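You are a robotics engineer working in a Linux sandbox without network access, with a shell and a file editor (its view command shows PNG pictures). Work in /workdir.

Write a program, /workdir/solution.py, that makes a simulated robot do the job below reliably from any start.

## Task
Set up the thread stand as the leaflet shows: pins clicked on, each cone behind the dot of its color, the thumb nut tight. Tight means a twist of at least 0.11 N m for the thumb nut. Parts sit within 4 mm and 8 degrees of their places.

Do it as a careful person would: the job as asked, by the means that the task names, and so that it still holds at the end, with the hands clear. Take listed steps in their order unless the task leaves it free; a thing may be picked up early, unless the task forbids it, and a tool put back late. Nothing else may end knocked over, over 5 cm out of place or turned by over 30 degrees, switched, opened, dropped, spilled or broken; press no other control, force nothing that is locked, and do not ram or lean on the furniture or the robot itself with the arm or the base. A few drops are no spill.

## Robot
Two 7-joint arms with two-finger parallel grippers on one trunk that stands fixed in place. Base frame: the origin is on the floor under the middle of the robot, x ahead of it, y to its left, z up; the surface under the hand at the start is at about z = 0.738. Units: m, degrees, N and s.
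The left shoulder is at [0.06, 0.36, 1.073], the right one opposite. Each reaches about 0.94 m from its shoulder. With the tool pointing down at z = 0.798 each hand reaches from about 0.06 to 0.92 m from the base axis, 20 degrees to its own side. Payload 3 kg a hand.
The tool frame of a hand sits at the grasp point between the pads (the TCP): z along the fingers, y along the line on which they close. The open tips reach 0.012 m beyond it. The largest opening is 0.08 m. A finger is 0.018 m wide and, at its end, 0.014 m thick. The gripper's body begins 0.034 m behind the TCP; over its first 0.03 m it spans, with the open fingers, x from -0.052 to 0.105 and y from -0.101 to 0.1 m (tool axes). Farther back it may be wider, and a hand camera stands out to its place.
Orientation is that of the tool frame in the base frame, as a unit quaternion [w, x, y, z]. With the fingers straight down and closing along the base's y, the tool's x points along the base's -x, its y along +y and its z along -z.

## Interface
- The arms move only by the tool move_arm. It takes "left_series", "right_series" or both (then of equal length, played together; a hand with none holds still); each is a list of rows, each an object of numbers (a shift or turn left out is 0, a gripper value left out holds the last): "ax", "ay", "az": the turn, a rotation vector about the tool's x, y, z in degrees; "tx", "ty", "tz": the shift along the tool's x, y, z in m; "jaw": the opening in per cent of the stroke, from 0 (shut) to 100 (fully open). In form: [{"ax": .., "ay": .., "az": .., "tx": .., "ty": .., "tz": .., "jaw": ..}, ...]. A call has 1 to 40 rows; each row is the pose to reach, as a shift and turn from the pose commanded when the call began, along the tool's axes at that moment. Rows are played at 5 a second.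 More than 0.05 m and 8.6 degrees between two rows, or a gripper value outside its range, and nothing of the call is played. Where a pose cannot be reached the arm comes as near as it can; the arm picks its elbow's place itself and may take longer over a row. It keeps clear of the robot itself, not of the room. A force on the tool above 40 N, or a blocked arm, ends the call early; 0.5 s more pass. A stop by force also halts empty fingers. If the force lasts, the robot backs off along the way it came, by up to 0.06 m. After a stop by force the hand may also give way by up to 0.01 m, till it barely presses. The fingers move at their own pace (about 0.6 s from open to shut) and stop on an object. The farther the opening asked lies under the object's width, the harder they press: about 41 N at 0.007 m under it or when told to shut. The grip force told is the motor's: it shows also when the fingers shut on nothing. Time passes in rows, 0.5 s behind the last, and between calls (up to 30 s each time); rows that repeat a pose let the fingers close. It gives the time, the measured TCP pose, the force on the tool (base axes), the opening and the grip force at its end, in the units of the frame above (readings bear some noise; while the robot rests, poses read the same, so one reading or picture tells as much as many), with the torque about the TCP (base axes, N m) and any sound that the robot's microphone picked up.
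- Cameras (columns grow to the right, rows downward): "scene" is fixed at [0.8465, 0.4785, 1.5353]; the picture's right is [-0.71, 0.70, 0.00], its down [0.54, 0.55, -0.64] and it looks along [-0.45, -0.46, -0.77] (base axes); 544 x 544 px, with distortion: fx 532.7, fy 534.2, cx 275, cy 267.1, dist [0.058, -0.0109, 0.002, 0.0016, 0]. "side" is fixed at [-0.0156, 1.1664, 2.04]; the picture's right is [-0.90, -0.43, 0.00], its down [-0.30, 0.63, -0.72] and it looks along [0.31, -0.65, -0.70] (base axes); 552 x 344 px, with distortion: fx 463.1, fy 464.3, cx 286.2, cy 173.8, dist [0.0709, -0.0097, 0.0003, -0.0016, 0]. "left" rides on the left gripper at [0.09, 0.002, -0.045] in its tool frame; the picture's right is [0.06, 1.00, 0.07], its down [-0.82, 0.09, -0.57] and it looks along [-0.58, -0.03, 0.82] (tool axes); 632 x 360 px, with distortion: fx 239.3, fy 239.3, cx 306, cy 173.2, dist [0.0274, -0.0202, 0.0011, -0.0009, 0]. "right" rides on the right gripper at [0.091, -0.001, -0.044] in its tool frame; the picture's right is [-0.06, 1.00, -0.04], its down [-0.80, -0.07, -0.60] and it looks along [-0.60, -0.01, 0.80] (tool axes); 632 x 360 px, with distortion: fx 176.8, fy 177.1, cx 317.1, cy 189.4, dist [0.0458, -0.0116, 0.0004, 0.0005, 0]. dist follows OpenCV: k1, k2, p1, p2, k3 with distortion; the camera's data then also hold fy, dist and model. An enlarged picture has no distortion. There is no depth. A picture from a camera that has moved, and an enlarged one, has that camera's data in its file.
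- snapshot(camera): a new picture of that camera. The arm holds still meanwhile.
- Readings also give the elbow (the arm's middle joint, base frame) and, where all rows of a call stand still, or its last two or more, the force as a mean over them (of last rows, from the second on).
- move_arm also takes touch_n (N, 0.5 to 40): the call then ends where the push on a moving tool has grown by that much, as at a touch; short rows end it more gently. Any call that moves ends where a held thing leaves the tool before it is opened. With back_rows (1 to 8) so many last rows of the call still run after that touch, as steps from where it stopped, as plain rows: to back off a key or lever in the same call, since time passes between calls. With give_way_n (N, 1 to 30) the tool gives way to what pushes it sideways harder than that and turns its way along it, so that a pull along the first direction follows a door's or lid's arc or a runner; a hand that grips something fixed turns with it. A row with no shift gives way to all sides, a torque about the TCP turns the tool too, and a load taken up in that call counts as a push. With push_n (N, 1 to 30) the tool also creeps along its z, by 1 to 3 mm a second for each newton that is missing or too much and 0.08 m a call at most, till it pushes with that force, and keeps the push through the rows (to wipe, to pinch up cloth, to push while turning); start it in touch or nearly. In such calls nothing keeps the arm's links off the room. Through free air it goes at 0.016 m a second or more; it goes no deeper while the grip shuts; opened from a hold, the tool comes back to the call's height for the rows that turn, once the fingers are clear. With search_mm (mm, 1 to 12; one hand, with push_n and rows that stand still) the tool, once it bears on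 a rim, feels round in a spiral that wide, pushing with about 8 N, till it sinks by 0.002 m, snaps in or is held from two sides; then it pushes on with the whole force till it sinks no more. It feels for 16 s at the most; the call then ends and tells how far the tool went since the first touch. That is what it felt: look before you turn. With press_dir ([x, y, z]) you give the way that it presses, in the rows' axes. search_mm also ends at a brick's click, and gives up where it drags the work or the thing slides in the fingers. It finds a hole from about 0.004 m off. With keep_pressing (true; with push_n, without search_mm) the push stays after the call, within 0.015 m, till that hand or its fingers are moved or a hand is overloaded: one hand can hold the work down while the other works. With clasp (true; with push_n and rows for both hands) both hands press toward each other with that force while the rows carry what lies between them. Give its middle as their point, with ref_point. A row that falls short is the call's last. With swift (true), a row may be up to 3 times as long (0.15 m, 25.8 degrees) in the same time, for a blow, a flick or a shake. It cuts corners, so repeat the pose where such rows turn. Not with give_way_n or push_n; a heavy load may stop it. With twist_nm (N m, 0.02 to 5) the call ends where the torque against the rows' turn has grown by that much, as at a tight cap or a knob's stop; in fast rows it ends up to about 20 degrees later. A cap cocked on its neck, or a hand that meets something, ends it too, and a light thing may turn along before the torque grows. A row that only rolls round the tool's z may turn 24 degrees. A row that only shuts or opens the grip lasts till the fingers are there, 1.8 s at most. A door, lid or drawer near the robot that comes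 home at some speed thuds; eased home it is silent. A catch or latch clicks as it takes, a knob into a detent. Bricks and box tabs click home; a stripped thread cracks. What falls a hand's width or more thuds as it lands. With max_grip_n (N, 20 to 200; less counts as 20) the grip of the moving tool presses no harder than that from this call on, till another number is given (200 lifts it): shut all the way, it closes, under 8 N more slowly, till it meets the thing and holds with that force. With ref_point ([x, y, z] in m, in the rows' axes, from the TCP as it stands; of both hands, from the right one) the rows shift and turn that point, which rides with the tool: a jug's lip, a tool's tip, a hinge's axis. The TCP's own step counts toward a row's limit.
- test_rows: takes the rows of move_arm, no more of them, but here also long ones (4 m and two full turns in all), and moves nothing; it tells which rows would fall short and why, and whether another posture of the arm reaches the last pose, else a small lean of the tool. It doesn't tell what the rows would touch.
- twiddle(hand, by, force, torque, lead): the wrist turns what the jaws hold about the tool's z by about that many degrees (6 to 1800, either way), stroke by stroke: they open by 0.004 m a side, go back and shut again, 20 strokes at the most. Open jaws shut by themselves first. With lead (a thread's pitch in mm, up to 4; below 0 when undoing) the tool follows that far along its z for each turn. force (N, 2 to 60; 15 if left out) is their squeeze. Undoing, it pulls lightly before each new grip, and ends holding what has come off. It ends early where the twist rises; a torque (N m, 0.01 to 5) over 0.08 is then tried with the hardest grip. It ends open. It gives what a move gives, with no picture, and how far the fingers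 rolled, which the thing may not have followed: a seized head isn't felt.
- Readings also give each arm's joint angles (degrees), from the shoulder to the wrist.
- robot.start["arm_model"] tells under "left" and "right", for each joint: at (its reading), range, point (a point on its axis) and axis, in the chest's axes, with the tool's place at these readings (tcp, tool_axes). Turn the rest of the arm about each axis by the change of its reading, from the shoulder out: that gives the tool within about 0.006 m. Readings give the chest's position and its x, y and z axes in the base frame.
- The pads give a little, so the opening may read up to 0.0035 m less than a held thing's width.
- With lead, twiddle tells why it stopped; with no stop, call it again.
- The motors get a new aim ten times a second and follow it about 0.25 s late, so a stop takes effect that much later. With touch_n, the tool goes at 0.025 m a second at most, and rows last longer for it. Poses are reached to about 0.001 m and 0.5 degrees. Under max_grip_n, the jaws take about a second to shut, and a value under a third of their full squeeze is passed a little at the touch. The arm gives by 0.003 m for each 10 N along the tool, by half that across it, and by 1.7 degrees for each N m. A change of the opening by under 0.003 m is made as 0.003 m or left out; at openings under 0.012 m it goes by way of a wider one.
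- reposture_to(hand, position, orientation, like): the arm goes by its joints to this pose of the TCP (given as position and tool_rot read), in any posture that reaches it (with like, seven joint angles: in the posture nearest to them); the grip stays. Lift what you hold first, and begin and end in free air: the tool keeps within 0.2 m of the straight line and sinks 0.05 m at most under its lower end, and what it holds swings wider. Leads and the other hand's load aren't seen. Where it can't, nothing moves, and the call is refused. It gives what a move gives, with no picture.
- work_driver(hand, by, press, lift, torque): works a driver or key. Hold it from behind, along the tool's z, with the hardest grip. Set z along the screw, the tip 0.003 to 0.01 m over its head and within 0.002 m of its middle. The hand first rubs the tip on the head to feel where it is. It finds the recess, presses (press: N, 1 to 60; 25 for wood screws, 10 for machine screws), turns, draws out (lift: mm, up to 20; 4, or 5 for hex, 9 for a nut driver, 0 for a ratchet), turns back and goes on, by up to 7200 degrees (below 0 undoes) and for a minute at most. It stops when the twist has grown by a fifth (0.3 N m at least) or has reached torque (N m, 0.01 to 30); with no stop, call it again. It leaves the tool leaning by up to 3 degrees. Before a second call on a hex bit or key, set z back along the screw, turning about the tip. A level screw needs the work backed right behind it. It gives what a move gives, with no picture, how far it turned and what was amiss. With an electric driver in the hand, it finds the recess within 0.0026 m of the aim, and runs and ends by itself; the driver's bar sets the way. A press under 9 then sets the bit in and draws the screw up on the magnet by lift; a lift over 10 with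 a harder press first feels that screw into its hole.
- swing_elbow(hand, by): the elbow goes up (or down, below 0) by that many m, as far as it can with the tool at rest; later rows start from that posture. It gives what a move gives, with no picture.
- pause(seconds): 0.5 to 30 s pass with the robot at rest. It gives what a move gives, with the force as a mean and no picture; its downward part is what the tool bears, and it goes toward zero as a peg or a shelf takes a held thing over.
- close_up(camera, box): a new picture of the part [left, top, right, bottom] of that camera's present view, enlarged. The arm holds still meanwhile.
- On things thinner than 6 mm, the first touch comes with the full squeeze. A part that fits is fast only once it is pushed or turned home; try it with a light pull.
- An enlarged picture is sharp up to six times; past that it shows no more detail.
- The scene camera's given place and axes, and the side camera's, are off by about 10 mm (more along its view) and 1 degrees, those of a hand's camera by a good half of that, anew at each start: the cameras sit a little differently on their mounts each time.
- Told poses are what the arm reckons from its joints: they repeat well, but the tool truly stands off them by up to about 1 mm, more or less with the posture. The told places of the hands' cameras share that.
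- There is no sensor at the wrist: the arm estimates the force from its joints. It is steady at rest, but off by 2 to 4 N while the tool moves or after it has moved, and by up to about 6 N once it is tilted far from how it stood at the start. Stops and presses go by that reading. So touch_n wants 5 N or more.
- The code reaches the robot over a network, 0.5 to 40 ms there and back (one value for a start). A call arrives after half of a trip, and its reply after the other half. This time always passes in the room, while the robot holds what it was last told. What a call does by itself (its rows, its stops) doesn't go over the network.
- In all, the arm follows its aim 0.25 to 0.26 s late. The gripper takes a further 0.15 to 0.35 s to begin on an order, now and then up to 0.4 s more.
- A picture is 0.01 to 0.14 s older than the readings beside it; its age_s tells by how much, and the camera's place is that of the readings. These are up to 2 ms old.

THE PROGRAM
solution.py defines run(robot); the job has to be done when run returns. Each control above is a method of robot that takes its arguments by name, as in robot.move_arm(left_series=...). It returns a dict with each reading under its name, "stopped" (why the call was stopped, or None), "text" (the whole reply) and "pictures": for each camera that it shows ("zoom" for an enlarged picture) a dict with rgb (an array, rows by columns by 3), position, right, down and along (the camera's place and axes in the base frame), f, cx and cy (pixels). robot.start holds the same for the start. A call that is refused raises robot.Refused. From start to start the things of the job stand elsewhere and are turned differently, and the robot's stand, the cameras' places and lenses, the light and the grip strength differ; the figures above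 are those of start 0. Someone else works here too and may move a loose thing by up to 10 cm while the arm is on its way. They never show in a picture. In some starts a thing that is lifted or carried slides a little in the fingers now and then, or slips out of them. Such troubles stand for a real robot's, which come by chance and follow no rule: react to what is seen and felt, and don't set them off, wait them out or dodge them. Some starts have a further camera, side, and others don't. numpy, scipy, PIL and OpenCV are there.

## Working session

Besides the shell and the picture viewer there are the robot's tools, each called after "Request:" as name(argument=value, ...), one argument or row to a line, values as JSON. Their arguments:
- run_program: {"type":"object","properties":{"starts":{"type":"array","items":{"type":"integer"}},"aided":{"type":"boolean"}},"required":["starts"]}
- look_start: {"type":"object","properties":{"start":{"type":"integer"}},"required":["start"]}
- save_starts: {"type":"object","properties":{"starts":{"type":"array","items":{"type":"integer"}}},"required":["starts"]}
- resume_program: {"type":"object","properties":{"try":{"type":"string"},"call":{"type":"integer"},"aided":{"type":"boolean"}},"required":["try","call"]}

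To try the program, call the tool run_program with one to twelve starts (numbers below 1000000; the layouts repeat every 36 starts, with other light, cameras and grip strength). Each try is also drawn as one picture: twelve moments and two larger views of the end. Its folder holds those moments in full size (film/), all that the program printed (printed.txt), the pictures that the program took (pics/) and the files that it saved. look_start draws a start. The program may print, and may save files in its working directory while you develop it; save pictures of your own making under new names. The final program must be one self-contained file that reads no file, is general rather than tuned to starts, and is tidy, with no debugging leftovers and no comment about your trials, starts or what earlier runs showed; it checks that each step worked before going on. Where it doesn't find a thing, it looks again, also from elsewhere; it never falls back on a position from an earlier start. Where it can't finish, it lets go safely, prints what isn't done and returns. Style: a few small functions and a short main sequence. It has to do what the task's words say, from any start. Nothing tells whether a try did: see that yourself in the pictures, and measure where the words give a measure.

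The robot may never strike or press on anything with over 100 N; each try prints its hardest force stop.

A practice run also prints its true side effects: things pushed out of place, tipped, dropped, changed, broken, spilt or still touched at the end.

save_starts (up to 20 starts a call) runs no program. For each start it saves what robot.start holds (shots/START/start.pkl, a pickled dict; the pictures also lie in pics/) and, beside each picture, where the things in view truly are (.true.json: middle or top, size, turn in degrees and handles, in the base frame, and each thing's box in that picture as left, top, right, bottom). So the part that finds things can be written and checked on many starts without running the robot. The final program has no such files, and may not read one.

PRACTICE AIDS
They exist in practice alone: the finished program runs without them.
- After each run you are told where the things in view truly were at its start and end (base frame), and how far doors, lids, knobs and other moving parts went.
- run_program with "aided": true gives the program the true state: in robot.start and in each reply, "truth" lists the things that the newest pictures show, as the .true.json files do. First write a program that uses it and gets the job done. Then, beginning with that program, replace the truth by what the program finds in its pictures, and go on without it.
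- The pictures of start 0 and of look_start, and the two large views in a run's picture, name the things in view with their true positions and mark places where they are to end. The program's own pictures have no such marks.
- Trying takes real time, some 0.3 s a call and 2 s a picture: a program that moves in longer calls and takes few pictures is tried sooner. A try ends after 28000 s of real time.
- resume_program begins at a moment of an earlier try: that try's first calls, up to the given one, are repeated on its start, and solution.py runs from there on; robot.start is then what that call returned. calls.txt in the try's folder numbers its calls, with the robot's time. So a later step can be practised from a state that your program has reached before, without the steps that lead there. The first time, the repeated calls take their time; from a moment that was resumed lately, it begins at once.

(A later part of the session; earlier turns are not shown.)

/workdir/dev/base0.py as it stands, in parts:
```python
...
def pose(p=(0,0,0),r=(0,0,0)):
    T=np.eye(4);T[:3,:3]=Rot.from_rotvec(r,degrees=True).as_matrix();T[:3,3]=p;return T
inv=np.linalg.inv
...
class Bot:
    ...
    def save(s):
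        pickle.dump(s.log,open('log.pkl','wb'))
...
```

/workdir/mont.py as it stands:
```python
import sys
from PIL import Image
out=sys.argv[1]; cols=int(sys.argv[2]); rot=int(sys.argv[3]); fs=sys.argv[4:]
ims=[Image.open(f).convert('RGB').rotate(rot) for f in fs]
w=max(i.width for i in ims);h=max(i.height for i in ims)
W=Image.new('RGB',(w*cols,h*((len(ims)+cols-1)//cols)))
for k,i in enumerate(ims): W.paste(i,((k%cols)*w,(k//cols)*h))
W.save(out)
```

Request:
run_program(
  starts=[0],
)

```text
start 0: the program ran to its end; ended at 110 s after 105 calls; force stops 0; side effects: none; picture: runs/004_start0/film.png
truly, at the start (base frame, m): thread stand base middle [0.466, 0.098, 0.765], turned -89.0 degrees; cone holder middle [0.59, -0.263, 0.764], turned -81.0 degrees; red thread cone middle [0.381, 0.372, 0.783], turned -141.0 degrees; cone holder middle [0.383, -0.242, 0.764], turned 102.0 degrees; blue thread cone middle [0.527, 0.306, 0.783], turned 96.0 degrees; cone holder middle [0.454, -0.17, 0.764], turned 141.0 degrees; yellow thread cone middle [0.432, 0.271, 0.783], turned 132.0 degrees; cone holder middle [0.528, -0.231, 0.764], turned 2.0 degrees; black thread cone middle [0.457, 0.379, 0.783], turned -83.0 degrees; lower mast middle [0.594, -0.136, 0.801], turned -89.0 degrees; upper mast middle [0.595, -0.216, 0.809], turned -89.0 degrees; thread guide bar middle [0.591, 0.101, 0.758], turned 82.0 degrees; spool pin middle [0.337, 0.193, 0.754], turned 57.0 degrees; spool pin middle [0.338, 0.106, 0.785], turned 150.0 degrees; spool pin middle [0.338, 0.023, 0.785], turned 128.0 degrees; spool pin middle [0.365, -0.045, 0.785], turned 74.0 degrees
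truly, at the end (base frame, m): thread stand base middle [0.466, 0.098, 0.765], turned -89.0 degrees; cone holder middle [0.59, -0.263, 0.764], turned -81.0 degrees; red thread cone middle [0.381, 0.372, 0.783], turned -141.0 degrees; cone holder middle [0.383, -0.242, 0.764], turned 102.0 degrees; blue thread cone middle [0.527, 0.306, 0.783], turned 96.0 degrees; cone holder middle [0.454, -0.17, 0.764], turned 141.0 degrees; yellow thread cone middle [0.432, 0.271, 0.783], turned 132.0 degrees; cone holder middle [0.528, -0.231, 0.764], turned 2.0 degrees; black thread cone middle [0.457, 0.379, 0.783], turned -83.0 degrees; lower mast middle [0.594, -0.136, 0.801], turned -89.0 degrees; upper mast middle [0.595, -0.216, 0.809], turned -89.0 degrees; thread guide bar middle [0.591, 0.101, 0.758], turned 82.0 degrees; spool pin middle [0.337, 0.193, 0.754], turned 57.0 degrees; spool pin middle [0.338, 0.106, 0.785], turned 150.0 degrees; spool pin middle [0.338, 0.023, 0.785], turned 128.0 degrees; spool pin middle [0.365, -0.045, 0.785], turned 74.0 degrees
se from here)', 'left hand would fall short': 'row 2 (row 2: joint 1 at its end (1 is at the shoulder); short by 0.416 m and 0.0 degrees; no clear posture reaches the last pose from here)', 'pictures': {}}
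l t 63.8 n 20 p [0.3984, 0.4505, 1.0991] err [-1.6  0.5 -0.9] [ 0.34 -0.23 -0.46] F [-1.0, -0.7, -0.9] op 0.0801 0.0  2.8s
r t 68.3 n 20 p [0.4324, 0.0995, 0.9856] err [ 2.9 -0.5  0.5] [ 0.23 -0.23  0.46] F [0.6, 1.5, -1.3] op 0.0801 0.0  3.0s
r t 70.9 n 10 p [0.4436, 0.1315, 0.9856] err [-0.4  0.5  0.5] [-0.06  0.15  0.05] F [1.0, 2.3, -1.8] op 0.0801 0.0  1.5s
r t 75.4 n 20 p [0.4567, 0.0621, 0.9844] err [ 0.5  0.1 -0.7] [-0.12 -0.23 -0.3 ] F [-0.3, 1.5, 2.0] op 0.0801 0.0  2.7s
r t 77.5 n 8 p [0.5109, 0.141, 0.9809] err [-0.4 -0.3 -0.3] [ 0.04  0.26 -0.03] F [-0.1, 3.1, -2.5] op 0.0801 0.1  1.2s
r t 80.1 n 10 p [0.377, 0.0073, 0.9465] err [ 0.2  0.5 -0.4] [ 0.27 -0.13 -0.1 ] F [0.3, -0.1, 1.3] op 0.0801 0.1  1.8s
r t 83.7 n 15 p [0.4825, 0.0852, 0.9401] err [ 0.5 -0.4 -0. ] [-0.09 -0.46  0.16] F [0.0, 2.8, -1.2] op 0.0801 0.0  2.3s
r t 86.8 n 13 p [0.4538, -0.2276, 0.9072] err [-0.2  0.1  1.3] [ 0.21 -0.12 -0.2 ] F [1.2, -1.0, -0.9] op 0.0801 0.2  1.9s
r t 88.8 n 7 p [0.5574, -0.2384, 0.9671] err [ 0.5 -0.4 -0.9] [0.06 0.2  0.17] F [0.4, 1.1, 0.5] op 0.0801 0.1  1.1s
r t 90.3 n 5 p [0.558, -0.3178, 0.9788] err [0.1 0.2 0.8] [-0.01 -0.06 -0.31] F [-0.8, -0.1, 1.3] op 0.0801 0.0  0.9s
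r t 92.0 n 6 p [0.5925, -0.2229, 0.9525] err [ 0.1  0.2 -0.6] [0.05 0.16 0.42] F [0.6, 2.1, -0.2] op 0.0801 0.0  1.0s
r t 93.8 n 6 p [0.5967, -0.1282, 0.9428] err [-0.3 -0.4 -0.2] [ 0.19  0.07 -0.4 ] F [1.0, 2.6, -1.3] op 0.0801 0.1  1.1s
r t 96.9 n 13 p [0.3956, -0.1691, 0.9067] err [-0.7  0.9  0.8] [-0.21  0.08  0.15] F [0.5, 2.0, 1.3] op 0.0801 0.1  2.2s
r t 98.9 n 7 p [0.4927, -0.0996, 0.9679] err [ 0.7 -0.7 -0.1] [ 0.31 -0.04  0.11] F [1.3, 0.3, 1.8] op 0.0801 0.1  1.3s
r t 100.4 n 5 p [0.4927, -0.1783, 0.9782] err [-0.3  0.6  0.2] [-0.06  0.15 -0.06] F [-0.4, 3.0, 0.3] op 0.0801 0.2  1.0s
r t 102.2 n 6 p [0.5888, -0.2136, 0.9523] err [ 0.9 -0.2 -0.8] [-0.15 -0.08  0.02] F [1.0, 3.4, 1.2] op 0.0801 0.0  1.1s
r t 103.7 n 5 p [0.6018, -0.1384, 0.9434] err [-0.4  0.6  0.4] [-0.01 -0.02  0.12] F [0.4, 1.7, -0.1] op 0.0801 0.1  1.1s
r t 106.8 n 13 p [0.4005, -0.4006, 1.0999] err [ 0.5 -0.6 -0.1] [-0.23 -0.34 -0.11] F [1.0, 3.5, 0.5] op 0.0801 0.1  2.1s
jaw 100 107.6 0.0801 0.1 [0.8, -1.2, -0.9]
jaw 50 109.2 0.04 0.1 [0.9, -1.2, -0.9]
jaw 0 110.3 0.0 32.0 [0.9, -1.2, -0.9]
```

```bash
cd /workdir; ls runs/003_start0; head -c 5000 runs/003_start0/printed.txt
```

```text
ls: cannot access 'runs/003_start0': No such file or directory
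head: cannot open 'runs/003_start0/printed.txt' for reading: No such file or directory
```

```bash
cd /workdir; ls runs/004_start0; head -c 4800 runs/004_start0/printed.txt | cut -c1-600| grep -v '^l t [2-4]'; python3 -c "
import pickle
from PIL import Image
L=pickle.load(open('runs/004_start0/log.pkl','rb'))
print([(i,p['cam'][:2],int(p['f'])) for i,p in enumerate(L)])
import os;os.makedirs('pics/e1',exist_ok=True)
for i,p in enumerate(L): Image.fromarray(p['rgb']).save(f'pics/e1/{i}.png')
"; cd pics/e1; python3 ../../mont.py ../m1.png 3 0 34.png 36.png 38.png 35.png 37.png 39.png; python3 ../../mont.py ../m2.png 3 180 0.png 11.png 12.png 22.png 23.png 24.png 25.png 26.png 28.png
```

```text
calls.txt
film
film.png
log.pkl
pics
printed.txt
solution.py
r t 2.5 n 10 p [0.3992, -0.4003, 1.0994] err [-0.8 -0.3 -0.6] [-0.11  0.   -0.34] F [0.9, 1.7, -0.2] op 0.0801 0.0  1.5s
time: 4.7
left_position: [0.4292, 0.0995, 0.9851]
left_tool_rot: [0.0, -0.001, 1.0, 0.0]
left_contact_force: [-0.9, -1.0, 0.3]
left_mean force: [-0.84, -1.13, 0.03]
left_wrist_torque: [0.15, -0.25, -0.07]
left_opening: 0.0801
left_gripper_force: 0.1
left_joint angles: [16.3, -10.0, 18.8, 143.2, 4.5, 46.3, 31.9]
left_elbow: [0.0739, 0.328, 1.3982]
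right_position: [0.3995, -0.4001, 1.0997]
right_tool_rot: [-0.001, -0.002, 1.0, 0.0]
right_contact_force: [1.5, 2.0, -0.6]
right_mean force: [1.79, 1.83, -0.34]
right_wrist_torque: [-0.13, 0.1, -0.04]
right_opening: 0.0801
right_gripper_force: 0.0
right_joint angles: [2.3, -39.1, -7.8, 150.2, -5.3, 68.8, -2.1]
right_elbow: [-0.075, -0.377, 1.3701]
left joints allow a turn about the tool's z of: [240.0, -90.0]
chest position: [-0.0001, -0.0001, 1.0729]
chest axes: [[1.0, 0.0, 0.0], [0.0, 1.0, 0.0001], [0.0, -0.0001, 1.0]] ['stopped', 'text', 'time', 'left_position', 'left_tool_rot', 'left_contact_force', 'left_mean force', 'left_wrist_torque', 'left_opening', 'left_gripper_force', 'left_joint angles', 'left_elbow', 'right_position', 'right_tool_rot', 'right_contact_force', 'right_mean force', 'right_wrist_torque', 'right_opening', 'right_gripper_force', 'right_joint angles', 'right_elbow', "left joints allow a turn about the tool's z of", 'chest position', 'chest axes', 'pictures'] []
l t 7.8 n 13 p [0.4563, 0.1385, 0.9852] err [0.1 0.5 0.1] [-0.03  0.16  0.21] F [-0.7, -0.8, 0.5] op 0.0801 0.1  1.8s
l t 13.0 n 23 p [0.4565, 0.061, 0.9858] err [ 0.3 -1.   0.7] [-0.07  0.09 -0.05] F [0.2, -2.1, -0.8] op 0.0801 0.1  3.3s
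l t 16.1 n 13 p [0.5286, 0.1001, 0.9809] err [ 0.2  0.1 -0.3] [-0.02 -0.04  0.11] F [-0.8, -1.6, -0.5] op 0.0801 0.0  1.9s
l t 18.7 n 10 p [0.3375, 0.0996, 0.9465] err [-0.7 -0.4 -0.4] [ 0.04  0.04 -0.36] F [0.1, -0.7, -1.7] op 0.0801 0.0  1.6s
l t 50.9 n 10 p [0.5909, 0.1329, 0.9082] err [-0.1 -0.3 -1.6] [ 0.25 -0.14  0.06] F [1.1, -2.3, -1.0] op 0.0801 0.1  1.7s
l t 54.0 n 13 p [0.5002, 0.15, 0.9305] err [0.2 0.  0.5] [-0.23 -0.11 -0.11] F [-0.6, -0.7, -0.6] op 0.0801 0.1  1.8s
l t 56.0 n 7 p [0.5002, 0.1496, 0.9297] err [ 0.2 -0.4 -0.3] [0.04 0.11 0.28] F [0.5, -0.8, 0.8] op 0.0801 0.1  1.2s
l t 59.2 n 13 p [0.4999, 0.1501, 0.93] err [-0.1  0.1  0. ] [ 0.11  0.04 -0.03] F [-0.9, -0.6, -0.2] op 0.0801 0.1  1.9s
{'stopped': None, 'text': 'left hand would fall short: row 2 (row 2: joint 1 at its end (1 is at the shoulder); short by 0.416 m and 0.0 degrees; no clear posture reaches the last pose from here)', 'left hand would fall short': 'row 2 (row 2: joint 1 at its end (1 is at the shoulder); short by 0.416 m and 0.0 degrees; no clear posture reaches the last pose from here)', 'pictures': {}}
l t 63.8 n 20 p [0.3984, 0.4505, 1.0991] err [-1.6  0.5 -0.9] [ 0.34 -0.23 -0.46] F [-1.0, -0.7, -0.9] op 0.0801 0.0  2.8s
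r t 68.3 n 20 p [0.4324, 0.0995, 0.9856] err [ 2.9 -0.5  0.5] [ 0.23 -0.23  0.46] F [0.6, 1.5, -1.3] op 0.0801 0.0  3.0s
r t 70.9 n 10 p [0.4436, 0.1315, 0.9856] err [-0.4  0.5  0.5] [-0.06  0.15  0.05] F [1.0, 2.3, -1.8] op 0.0801 0.0  1.5s
r t 75.4 n 20 p [0.4567, 0.0621, 0.9844] err [ 0.5  0.1 -0.7] [-0.12 -0.23 -0.3 ] F [-0.3, 1.5, 2.0] op 0.0801 0.0  2.7s
r t 77.5 n 8 p [0.5109, 0.141, 0.9809] err [-0.4 -0.3 -0.3] [ 0.04  0.26 -0.03] F [-0.1, 3.1, -2.5] op 0.0801 0.1  1.2s
r t 80.1 n 10 p [0.377, 0.0073, 0.9465] err [ 
[(0, 'le', 408), (1, 'le', 409), (2, 'le', 1427), (3, 'le', 1431), (4, 'le', 409), (5, 'le', 1427), (6, 'le', 1424), (7, 'le', 408), (8, 'le', 1424), (9, 'le', 1431), (10, 'le', 409), (11, 'le', 1427), (12, 'le', 1431), (13, 'le', 339), (14, 'le', 1343), (15, 'le', 1427), (16, 'le', 339), (17, 'le', 1424), (18, 'le', 1236), (19, 'le', 294), (20, 'le', 1335), (21, 'le', 1152), (22, 'le', 749), (23, 'le', 779), (24, 'le', 777), (25, 'le', 1294), (26, 'le', 352), (27, 'le', 808), (28, 'le', 778), (29, 'le', 778), (30, 'le', 1286), (31, 'le', 350), (32, 'sc', 1317), (33, 'si', 1779), (34, 'sc', 1317), (35, 'si', 1779), (36, 'sc', 1317), (37, 'si', 1779), (38, 'ri', 407), (39, 'ri', 411), (40, 'ri', 408), (41, 'ri', 410), (42, 'ri', 408), (43, 'ri', 341), (44, 'ri', 1060), (45, 'ri', 1059), (46, 'ri', 681), (47, 'ri', 682), (48, 'ri', 1059), (49, 'ri', 1059), (50, 'ri', 1060), (51, 'ri', 1057), (52, 'ri', 679), (53, 'ri', 683), (54, 'ri', 1060), (55, 'ri', 1059), (56, 'sc', 532), (57, 'si', 463), (58, 'sc', 1278), (59, 'si', 1492), (60, 'le', 239), (61, 'le', 239), (62, 'le', 239)]
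```

View /workdir/pics/m2.png

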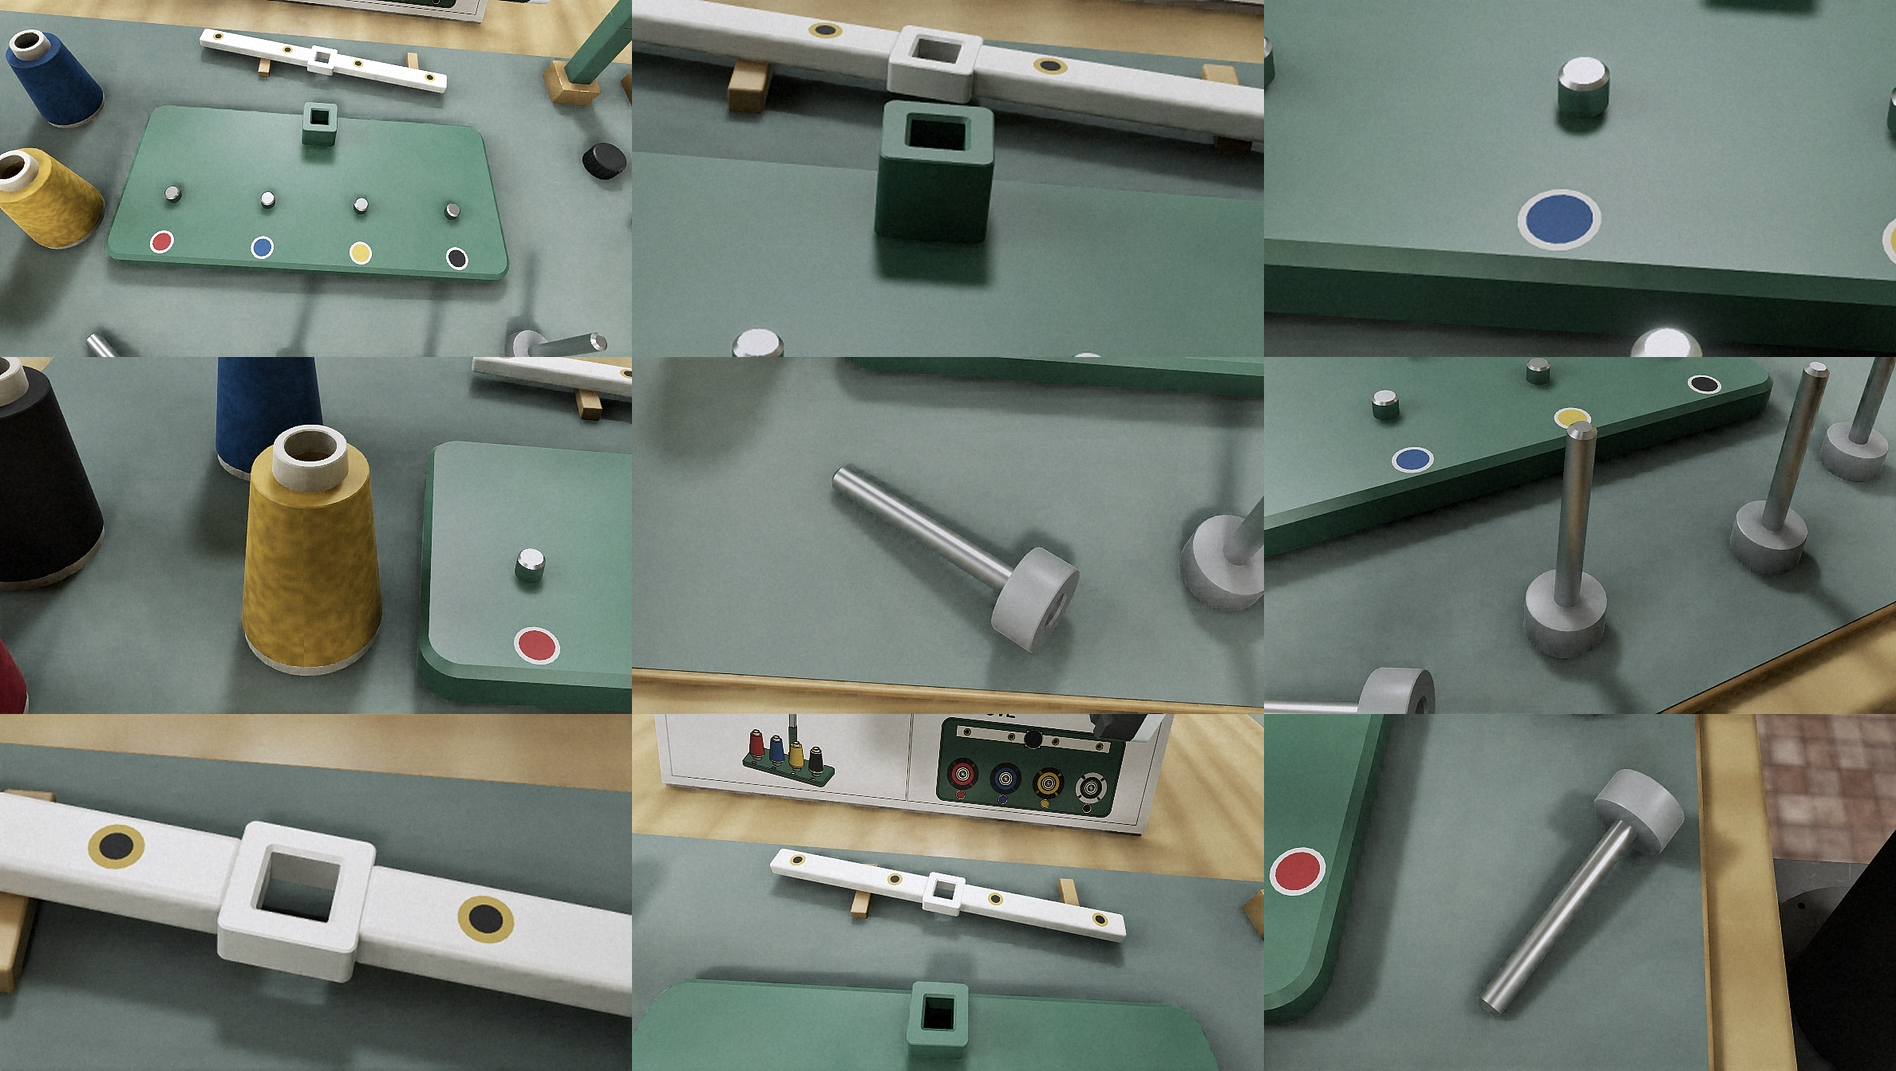

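```bash
cd /workdir/pics/e1; python3 ../../mont.py ../m1.png 3 0 32.png 34.png 36.png; python3 ../../mont.py ../m2.png 3 180 44.png 45.png 46.png 47.png 48.png 49.png 60.png 61.png 62.png
```

```text
(no output)
```

View /workdir/pics/m1.png

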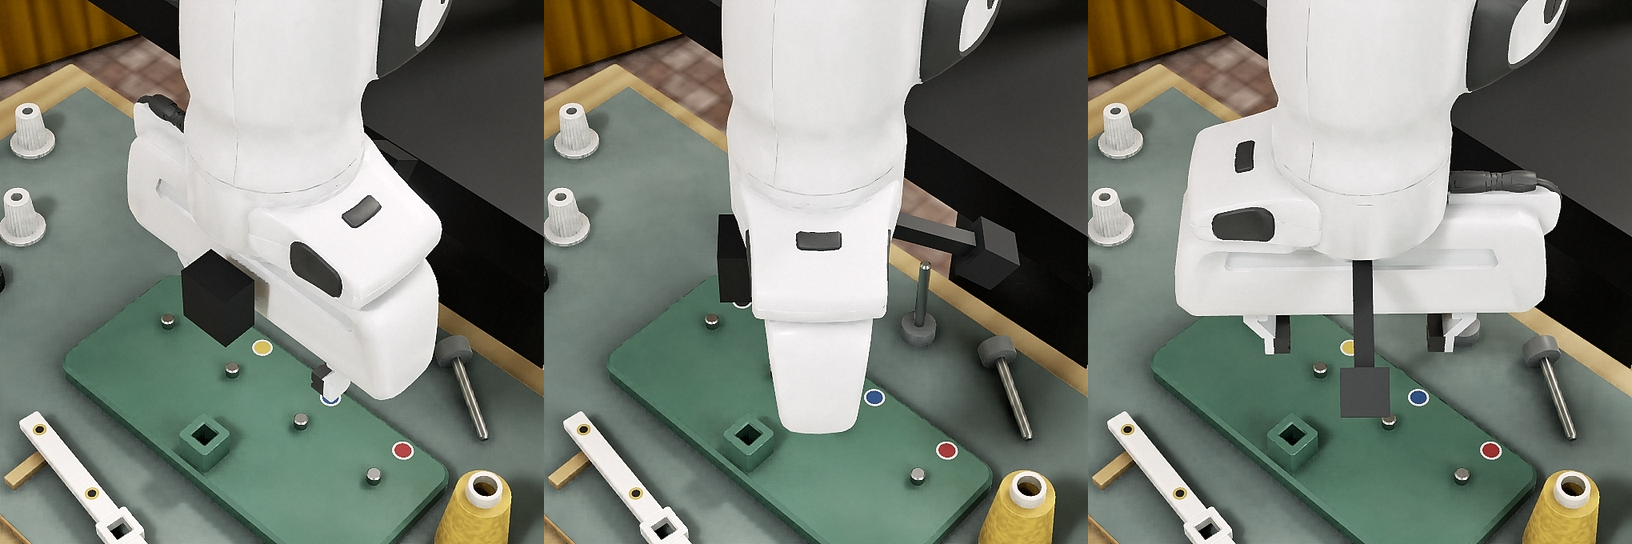

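View /workdir/pics/m2.png

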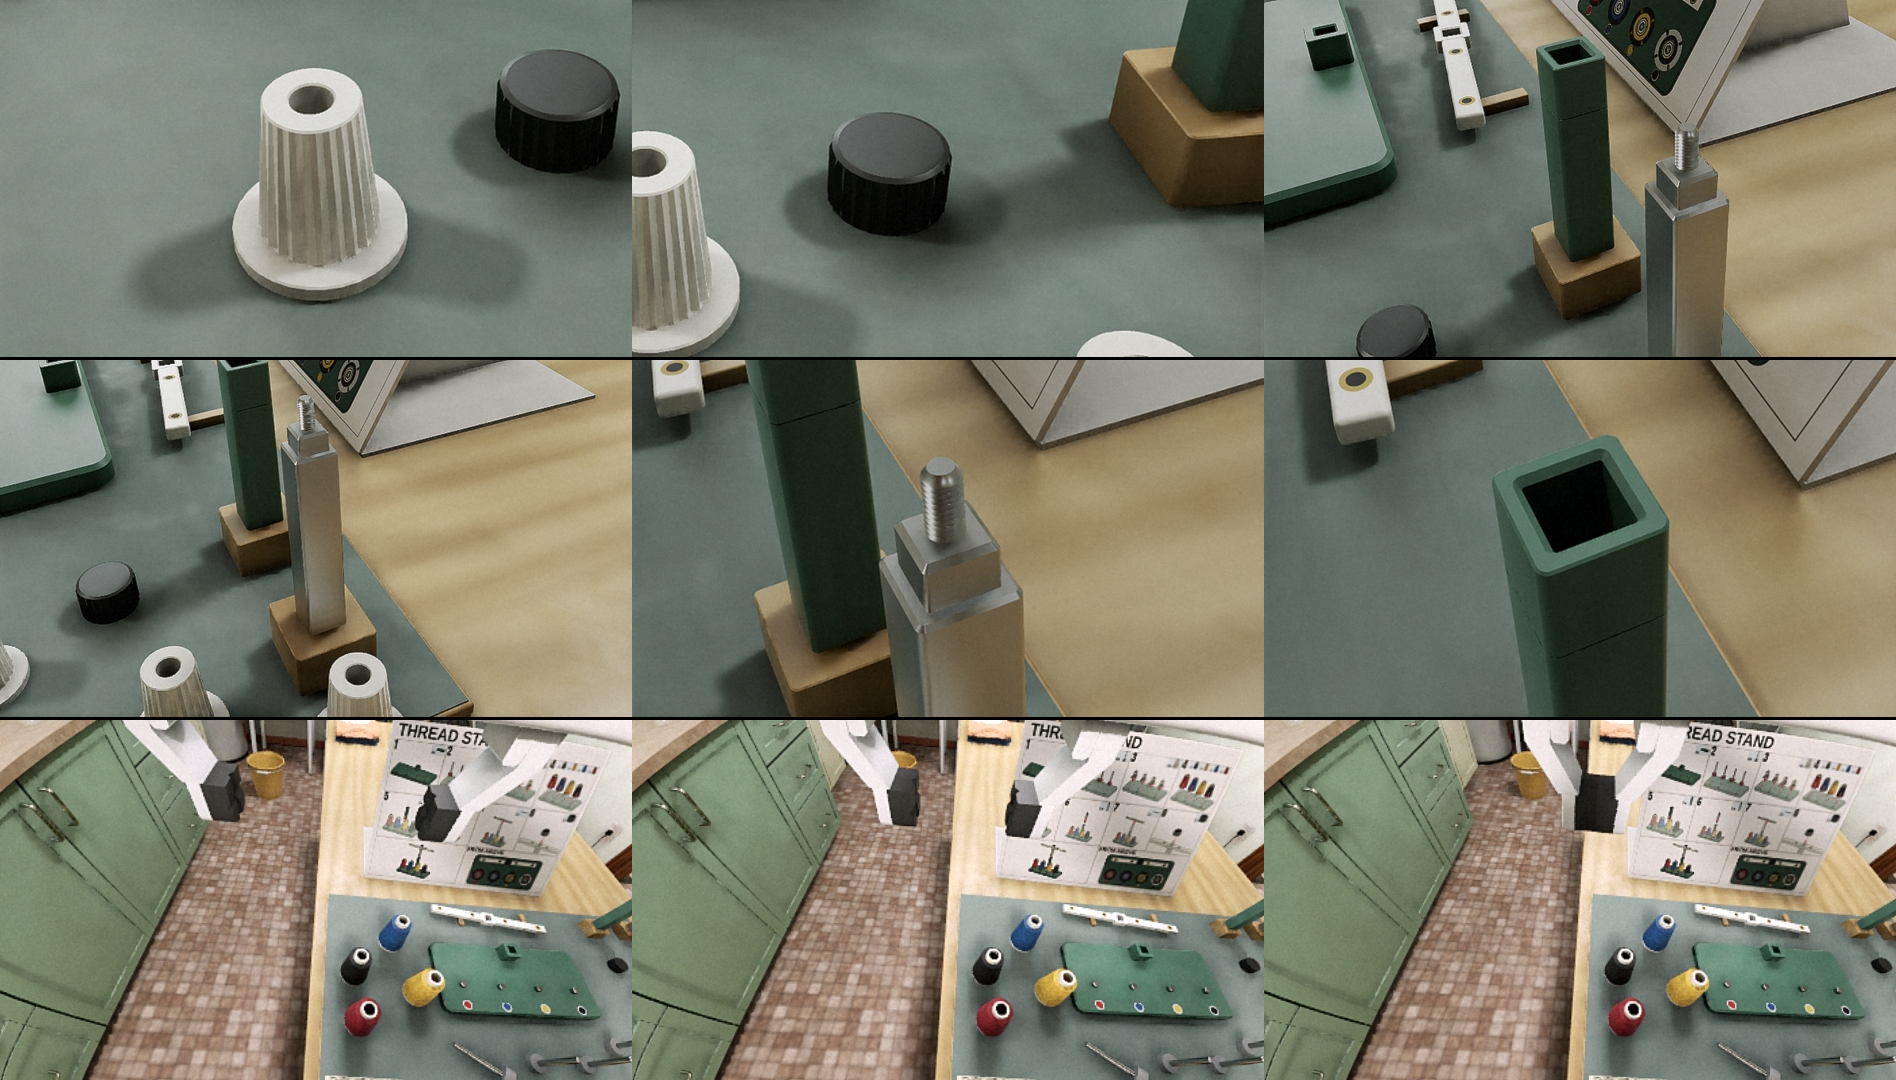

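```bash
cd /workdir; cat > dev/ba.py <<'E'
import pickle,cv2,numpy as np,sys
from scipy.optimize import least_squares
from base0 import *
def told(p):
    C=np.eye(4);C[:3]=np.c_[p['right'],p['down'],p['along'],p['position']];C[:3,:3]=Rot.from_matrix(C[:3,:3]).as_matrix();return C
def dots(p):
    g=p['rgb'].min(2);out=[]
    for th in (130,150,170):
        cs,h=cv2.findContours((g>th).astype('u1'),cv2.RETR_CCOMP,cv2.CHAIN_APPROX_NONE)
        for c,hh in zip(cs,h[0] if h is not None else []):
            if len(c)>25 and hh[3]>=0:
                e=cv2.fitEllipse(c)
                if abs(cv2.contourArea(c)/(np.pi/4*e[1][0]*e[1][1])-1)<.05: out.append(e[0])
    return np.array(out)
if __name__=='__main__':
  L=pickle.load(open('../runs/004_start0/log.pkl','rb'))
  M={}
  for cam,idx in(('left',range(22)),('right',range(38,44))):
    P=np.array([[.466-.05,.098+y,.759] for y in(-.099,-.033,.033,.099)]);x=np.r_[np.zeros(6),P.ravel()]
    def proj(p,x):
        q=(x[6:].reshape(-1,3)-(C:=told(p)@pose(x[:3],x[3:6]))[:3,3])@C[:3,:3];return q[:,:2]/q[:,2:]*p['f']+[p['cx'],p['cy']]
    D={i:dots(L[i]) for i in idx}
    for tol in(.05,.01):
        O=[]
        for i in idx:
            if not len(D[i]):continue
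            for k,u in enumerate(proj(L[i],x)):
                d=np.linalg.norm(D[i]-u,axis=1)
                if d.min()<tol*L[i]['f']:O.append((i,k,D[i][d<d.min()+1].mean(0)))
        f=lambda x:np.r_[np.concatenate([(proj(L[i],x)[k]-u)/L[i]['f']*300 for i,k,u in O]),x[:3]*10,x[3:6]*.1]
        x=least_squares(f,x,loss='soft_l1',f_scale=.3).x;print(cam,len(O),np.round(x[:3]*1e3,2),x[3:6].round(3),(x[6:].reshape(-1,3)*1e3).round(2),np.median(abs(f(x))))
    M[cam]=pose(x[:3],x[3:6])
  pickle.dump(M,open('mount0.pkl','wb'))
E
cd dev; python3 ba.py
```

```text
left 37 [-1.74  2.2  -9.97] [-0.004 -0.29   0.602] [[417.99  -1.13 762.96]
 [416.94  64.54 763.  ]
 [415.96 130.33 763.18]
 [414.9  196.04 762.98]] 0.10718436145156812
left 37 [-1.74  2.2  -9.97] [-0.004 -0.289  0.602] [[417.99  -1.13 762.96]
 [416.94  64.54 763.  ]
 [415.96 130.33 763.18]
 [414.9  196.04 762.98]] 0.10718456678618193
right 22 [-1.8  -3.24 -7.39] [-0.584  0.616  0.001] [[417.89  -2.98 762.21]
 [416.08  63.27 762.13]
 [414.31 129.56 762.13]
 [412.53 196.26 761.76]] 0.08028531921781364
right 22 [-1.8  -3.24 -7.39] [-0.584  0.616  0.001] [[417.89  -2.98 762.21]
 [416.08  63.27 762.13]
 [414.31 129.56 762.13]
 [412.53 196.26 761.76]] 0.08028540097778332
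```

```bash
cd /workdir/dev; cat > vis0.py <<'E'
import pickle,cv2,numpy as np
from base0 import *
from ba import told
from scipy.optimize import least_squares
def solid(z0,z1,r0,r1=None,a=0,b=None,x=0,y=0,rims=3):
    return np.r_[np.array([x,y,a,a if b is None else b,z0,z1,r0,r0 if r1 is None else r1])/1000,rims]
def mark(z,r,**k): return solid(z,z,r,rims=1,**k)
def gap(S,P):
    x,y,a,b,z0,z1,r0,r1,_=S[S[:,5]>S[:,4]].T
    dx,dy,z=abs(P[...,:1]-x)-a,abs(P[...,1:2]-y)-b,P[...,2:]
    side=np.hypot(np.maximum(dx,0),np.maximum(dy,0))+np.minimum(np.maximum(dx,dy),0)-r0-(r1-r0)*np.clip((z-z0)/(z1-z0),0,1)
    ends=np.maximum(z0-z,z-z1)
    return (np.hypot(np.maximum(side,0),np.maximum(ends,0))+np.minimum(np.maximum(side,ends),0)).min(-1)
A=(np.arange(96)+.5)*np.pi/48;U=np.c_[np.cos(A),np.sin(A)]
def verts(S):
    V=np.zeros((len(S),2,96,3))
    V[...,:2]=S[:,None,None,:2]+np.sign(U)*S[:,None,None,2:4]+U*S[:,6:8,None,None]
    V[...,2]=S[:,4:6,None];return V
def samples(S,eye,step):
    V=verts(S);I=np.arange(V.size//3).reshape(V.shape[:3]);E=[]
    for s,v,i in zip(S,V,I):
        for k in(0,1):
            if int(s[8])>>k&1:E+=list(zip(i[k],np.roll(i[k],-1)))
        if s[5]>s[4]:
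            front=(np.cross(np.roll(v[0],-1,0)-v[0],v[1]-v[0])*(eye-v[0])).sum(1)>0
            E+=list(i.T[front!=np.roll(front,1)])
    E=np.array(E);V=V.reshape(-1,3);l=np.linalg.norm(V[E[:,1]]-V[E[:,0]],axis=1);c=np.cumsum(l);t=np.arange(step/2,c[-1],step);k=np.searchsorted(c,t)
    E=E[k];w=((c[k]-t)/l[k])[:,None];P=V[E[:,0]]*w+V[E[:,1]]*(1-w)
    ray=eye-P;ray/=np.linalg.norm(ray,axis=1)[:,None]
    ok=gap(S,P[:,None]+ray[:,None]*np.geomspace(5e-4,.15,30)[:,None]).min(1)>-1e-4
    return E[ok],w[ok]
def pts(S,E,w):
    V=verts(S).reshape(-1,3);return V[E[:,0]]*w+V[E[:,1]]*(1-w)
def proj(p,C,T,P):
    M=inv(C)@T;q=P@M[:3,:3].T+M[:3,3];return q[:,:2]/q[:,2:]*p['f']+[p['cx'],p['cy']]
def match(p,C,T,S,sig):
    eye=(inv(T)@C)[:3,3];E,w=samples(S,eye,3*np.linalg.norm(eye)/p['f'])
    u=proj(p,C,T,pts(S,E,w));d=proj(p,C,T,pts(S,E,w+.01))-u;n=d[:,::-1]*[1,-1]/np.linalg.norm(d,axis=1)[:,None]
    H,W=p['rgb'].shape[:2];ok=((u>3)&(u<[W-4,H-4])).all(1);E,w,u,n=E[ok],w[ok],u[ok],n[ok]
    if not len(u):return None
    if 'g' not in p:
        im=cv2.GaussianBlur(np.log(p['rgb'].astype('f4')+40),(0,0),.7);p['g']=[cv2.Scharr(im,-1,1,0)/32,cv2.Scharr(im,-1,0,1)/32]
    s=np.arange(-int(3*sig+2),int(3*sig+2)+.1,.5);q=(u[:,None]+n[:,None]*s[:,None]).astype('f4')
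    gx,gy=[cv2.remap(g,q,None,cv2.INTER_CUBIC) for g in p['g']]
    a=np.linalg.norm(gx*n[:,None,:1]+gy*n[:,None,1:],axis=2);t=np.linalg.norm(gx*n[:,None,1:]-gy*n[:,None,:1],axis=2)
    l,m,r=a[:,:-2],a[:,1:-1],a[:,2:]
    sc=(m>l)*(m>=r)*(t[:,1:-1]<.4*m)*m**2/(m**2+.04**2)*np.exp(-s[1:-1]**2/2/sig**2)
    k=sc.argmax(1);i=np.arange(len(k));off=s[1:-1][k]+.25*(l-r)[i,k]/np.minimum((l+r-2*m)[i,k],-1e-9)
    ok=sc[i,k]>.03
    return E[ok],w[ok],(u+n*off[:,None])[ok],n[ok]
def draw(p,C,items,z=2):
    im=cv2.resize(p['rgb'],None,fx=z,fy=z,interpolation=cv2.INTER_CUBIC)
    for T,S in items:
        eye=(inv(T)@C)[:3,3];u=(proj(p,C,T,pts(S,*samples(S,eye,3*np.linalg.norm(eye)/p['f'])))+.5)*z-.5
        for x,y in u:
            if 0<=x<im.shape[1]-1 and 0<=y<im.shape[0]-1: im[int(y+.5),int(x+.5)]=(255,0,255)
    return im
def crop(im,u,z,size=600,flip=True):
    c=(u.min(0)+u.max(0))/2*z;c=np.clip(c,size/2,np.array(im.shape[1::-1])-size/2).astype(int);o=im[c[1]-size//2:c[1]+size//2,c[0]-size//2:c[0]+size//2]
    return o[::-1,::-1] if flip else o
def geofit(views,shape,g0,T0,free=(1,1,0,0,0,0),shift=1.,sigs=(8,5,3,2,1.5,1,1),out=None,z=2,rot=1e-3):
    keys=list(g0);x=np.r_[[g0[k] for k in keys],np.zeros(6+6*len(views))].astype(float);n=len(keys);x0=x.copy()
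    def un(x):
        d=x[n:].reshape(-1,6)
        return np.array(shape(**dict(zip(keys,x)))),T0@pose(d[0,:3]/1e3,d[0,3:]),[C@pose(e[:3]/1e3,e[3:]) for (p,C),e in zip(views,d[1:])]
    prior=np.r_[np.ones(n)*.3,np.where(free,.05,1e3),np.tile([1/shift]*3+[1/rot]*3,len(views))]
    for it,sig in enumerate(sigs):
        S,T,Cs=un(x);Ms=[match(p,C,T,S,sig) for(p,_),C in zip(views,Cs)]
        pr=prior.copy()
        if it<1: pr[:n]=100
        def f(x):
            S,T,Cs=un(x)
            return np.concatenate([((proj(p,C,T,pts(S,m[0],m[1]))-m[2])*m[3]).sum(1) for(p,_),C,m in zip(views,Cs,Ms) if m])
        J=np.array([(f(x+e*1e-3)-f(x-e*1e-3))/2e-3 for e in np.eye(len(x))]).T
        for _ in range(6):
            r=f(x);w=1/(1+(r/(.5*sig))**2);x-=np.linalg.solve(J.T@(J*w[:,None])+np.diag(pr**2),J.T@(w*r)+pr**2*(x-x0))
    S,T,Cs=un(x)
    print({k:round(float(v),2) for k,v in zip(keys,x)},'\n pos',(T[:3,3]*1e3).round(2),Rot.from_matrix(T[:3,:3]).as_euler('ZYX',degrees=True).round(2),'res',np.median(abs(r)).round(3),len(r))
    if out:
        ims=[crop(draw(p,C,[(T,S)],z),proj(p,C,T,verts(S).reshape(-1,3)),z,flip=p['cam'] in('left','right')) for(p,_),C in list(zip(views,Cs))[:3]]
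        cv2.imwrite(out,np.hstack(ims)[...,::-1])
    return T,x[n+6:].reshape(-1,6)
E
cat > geo1.py <<'E'
from vis0 import *
L=pickle.load(open('../runs/004_start0/log.pkl','rb'));M=pickle.load(open('mount0.pkl','rb'))
V=lambda *I:[(L[i],told(L[i])@M[L[i]['cam']]) for i in I]
def base(A,B,R,h,c,dy,sy,dr,dR,sr,sh,sc,ky,ka,kr,kh,ha,hb,pitch=66):
    S=[solid(-h,-c,R,a=A-R,b=B-R),solid(-c,0,R,R-c,a=A-R,b=B-R,rims=2),solid(0,kh,kr,a=ka-kr,y=ky),mark(kh,1,a=ha-1,y=ky),mark(kh-1,.1,a=hb,y=ky)]
    for x in(-1.5,-.5,.5,1.5):S+=[mark(0,dr,x=x*pitch,y=dy),mark(0,dR,x=x*pitch,y=dy),solid(0,sh-sc,sr,x=x*pitch,y=sy),solid(sh-sc,sh,sr,sr-sc,x=x*pitch,y=sy,rims=2)]
    return S
if __name__=='__main__':
  T,d=geofit(V(11,12,4,*[i for i in range(22) if i not in(11,12,4)],*range(38,44)),base,dict(A=137,B=62,R=14,h=16,c=2.5,dy=-50,sy=-20,dr=6,dR=7.5,sr=5,sh=9,sc=1,ky=38,ka=13,kr=2,kh=24,ha=8,hb=7),pose([.466,.0985,.763],[0,0,-89]),free=(1,1,1,1,1,1),out='../pics/m1.png',rot=.1)
  print(d.round(2))
E
python3 geo1.py
```

```text
{'A': 136.96, 'B': 61.91, 'R': 13.98, 'h': 16.06, 'c': 3.0, 'dy': -49.94, 'sy': -18.0, 'dr': 5.87, 'dR': 7.48, 'sr': 5.02, 'sh': 6.81, 'sc': -0.0, 'ky': 38.68, 'ka': 12.67, 'kr': 2.23, 'kh': 22.04, 'ha': 7.59, 'hb': 7.0} 
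 pos [466.38  98.04 762.58] [-8.892e+01  1.000e-01  2.000e-02] res 0.178 22387
[[-0.66 -0.66 -1.38 -0.03 -0.02 -0.13]
 [-0.67  0.2  -0.22  0.12  0.02 -0.11]
 [-0.46 -0.47 -1.15 -0.09  0.06 -0.11]
 [-0.18 -0.21 -0.73 -0.07  0.05 -0.13]
 [-0.24  0.57 -0.32  0.06  0.08 -0.15]
 [ 0.21 -0.39  0.39 -0.07 -0.05 -0.08]
 [-0.62  0.33 -0.47  0.02  0.1  -0.11]
 [-0.52 -0.34 -0.27 -0.    0.04 -0.1 ]
 [-0.22 -0.42 -0.12  0.01  0.01 -0.13]
 [-0.33  0.21 -0.71 -0.01  0.11 -0.16]
 [-0.19 -0.39  1.35 -0.06  0.01 -0.15]
 [-0.41  0.81 -0.45  0.16  0.08 -0.2 ]
 [-0.32 -0.02 -0.83  0.01 -0.03 -0.11]
 [ 0.55  0.55 -0.82  0.12 -0.04 -0.18]
 [-0.54 -0.38 -0.39 -0.03  0.17 -0.03]
 [ 0.54  0.36 -1.25  0.13 -0.01 -0.25]
 [ 0.14 -0.23 -0.35 -0.   -0.01 -0.15]
 [ 0.02 -0.72  0.31 -0.02 -0.06 -0.1 ]
 [ 0.01 -0.94 -0.05 -0.12 -0.03 -0.11]
 [-0.25  0.03 -0.75 -0.05  0.05 -0.12]
 [-0.29 -0.91 -1.69 -0.16  0.02 -0.13]
 [-0.33 -0.18 -0.15  0.02  0.06 -0.13]
 [ 0.98  0.72  1.71 -0.02 -0.24  0.35]
 [ 1.87  0.52  1.48  0.08 -0.23  0.35]
 [ 0.39  0.3   1.43 -0.08 -0.3   0.33]
 [ 0.4   0.61  1.31  0.   -0.18  0.34]
 [ 1.03  0.05  1.76 -0.11 -0.42  0.3 ]
 [ 0.52 -0.22  0.67 -0.06 -0.3   0.13]]
```

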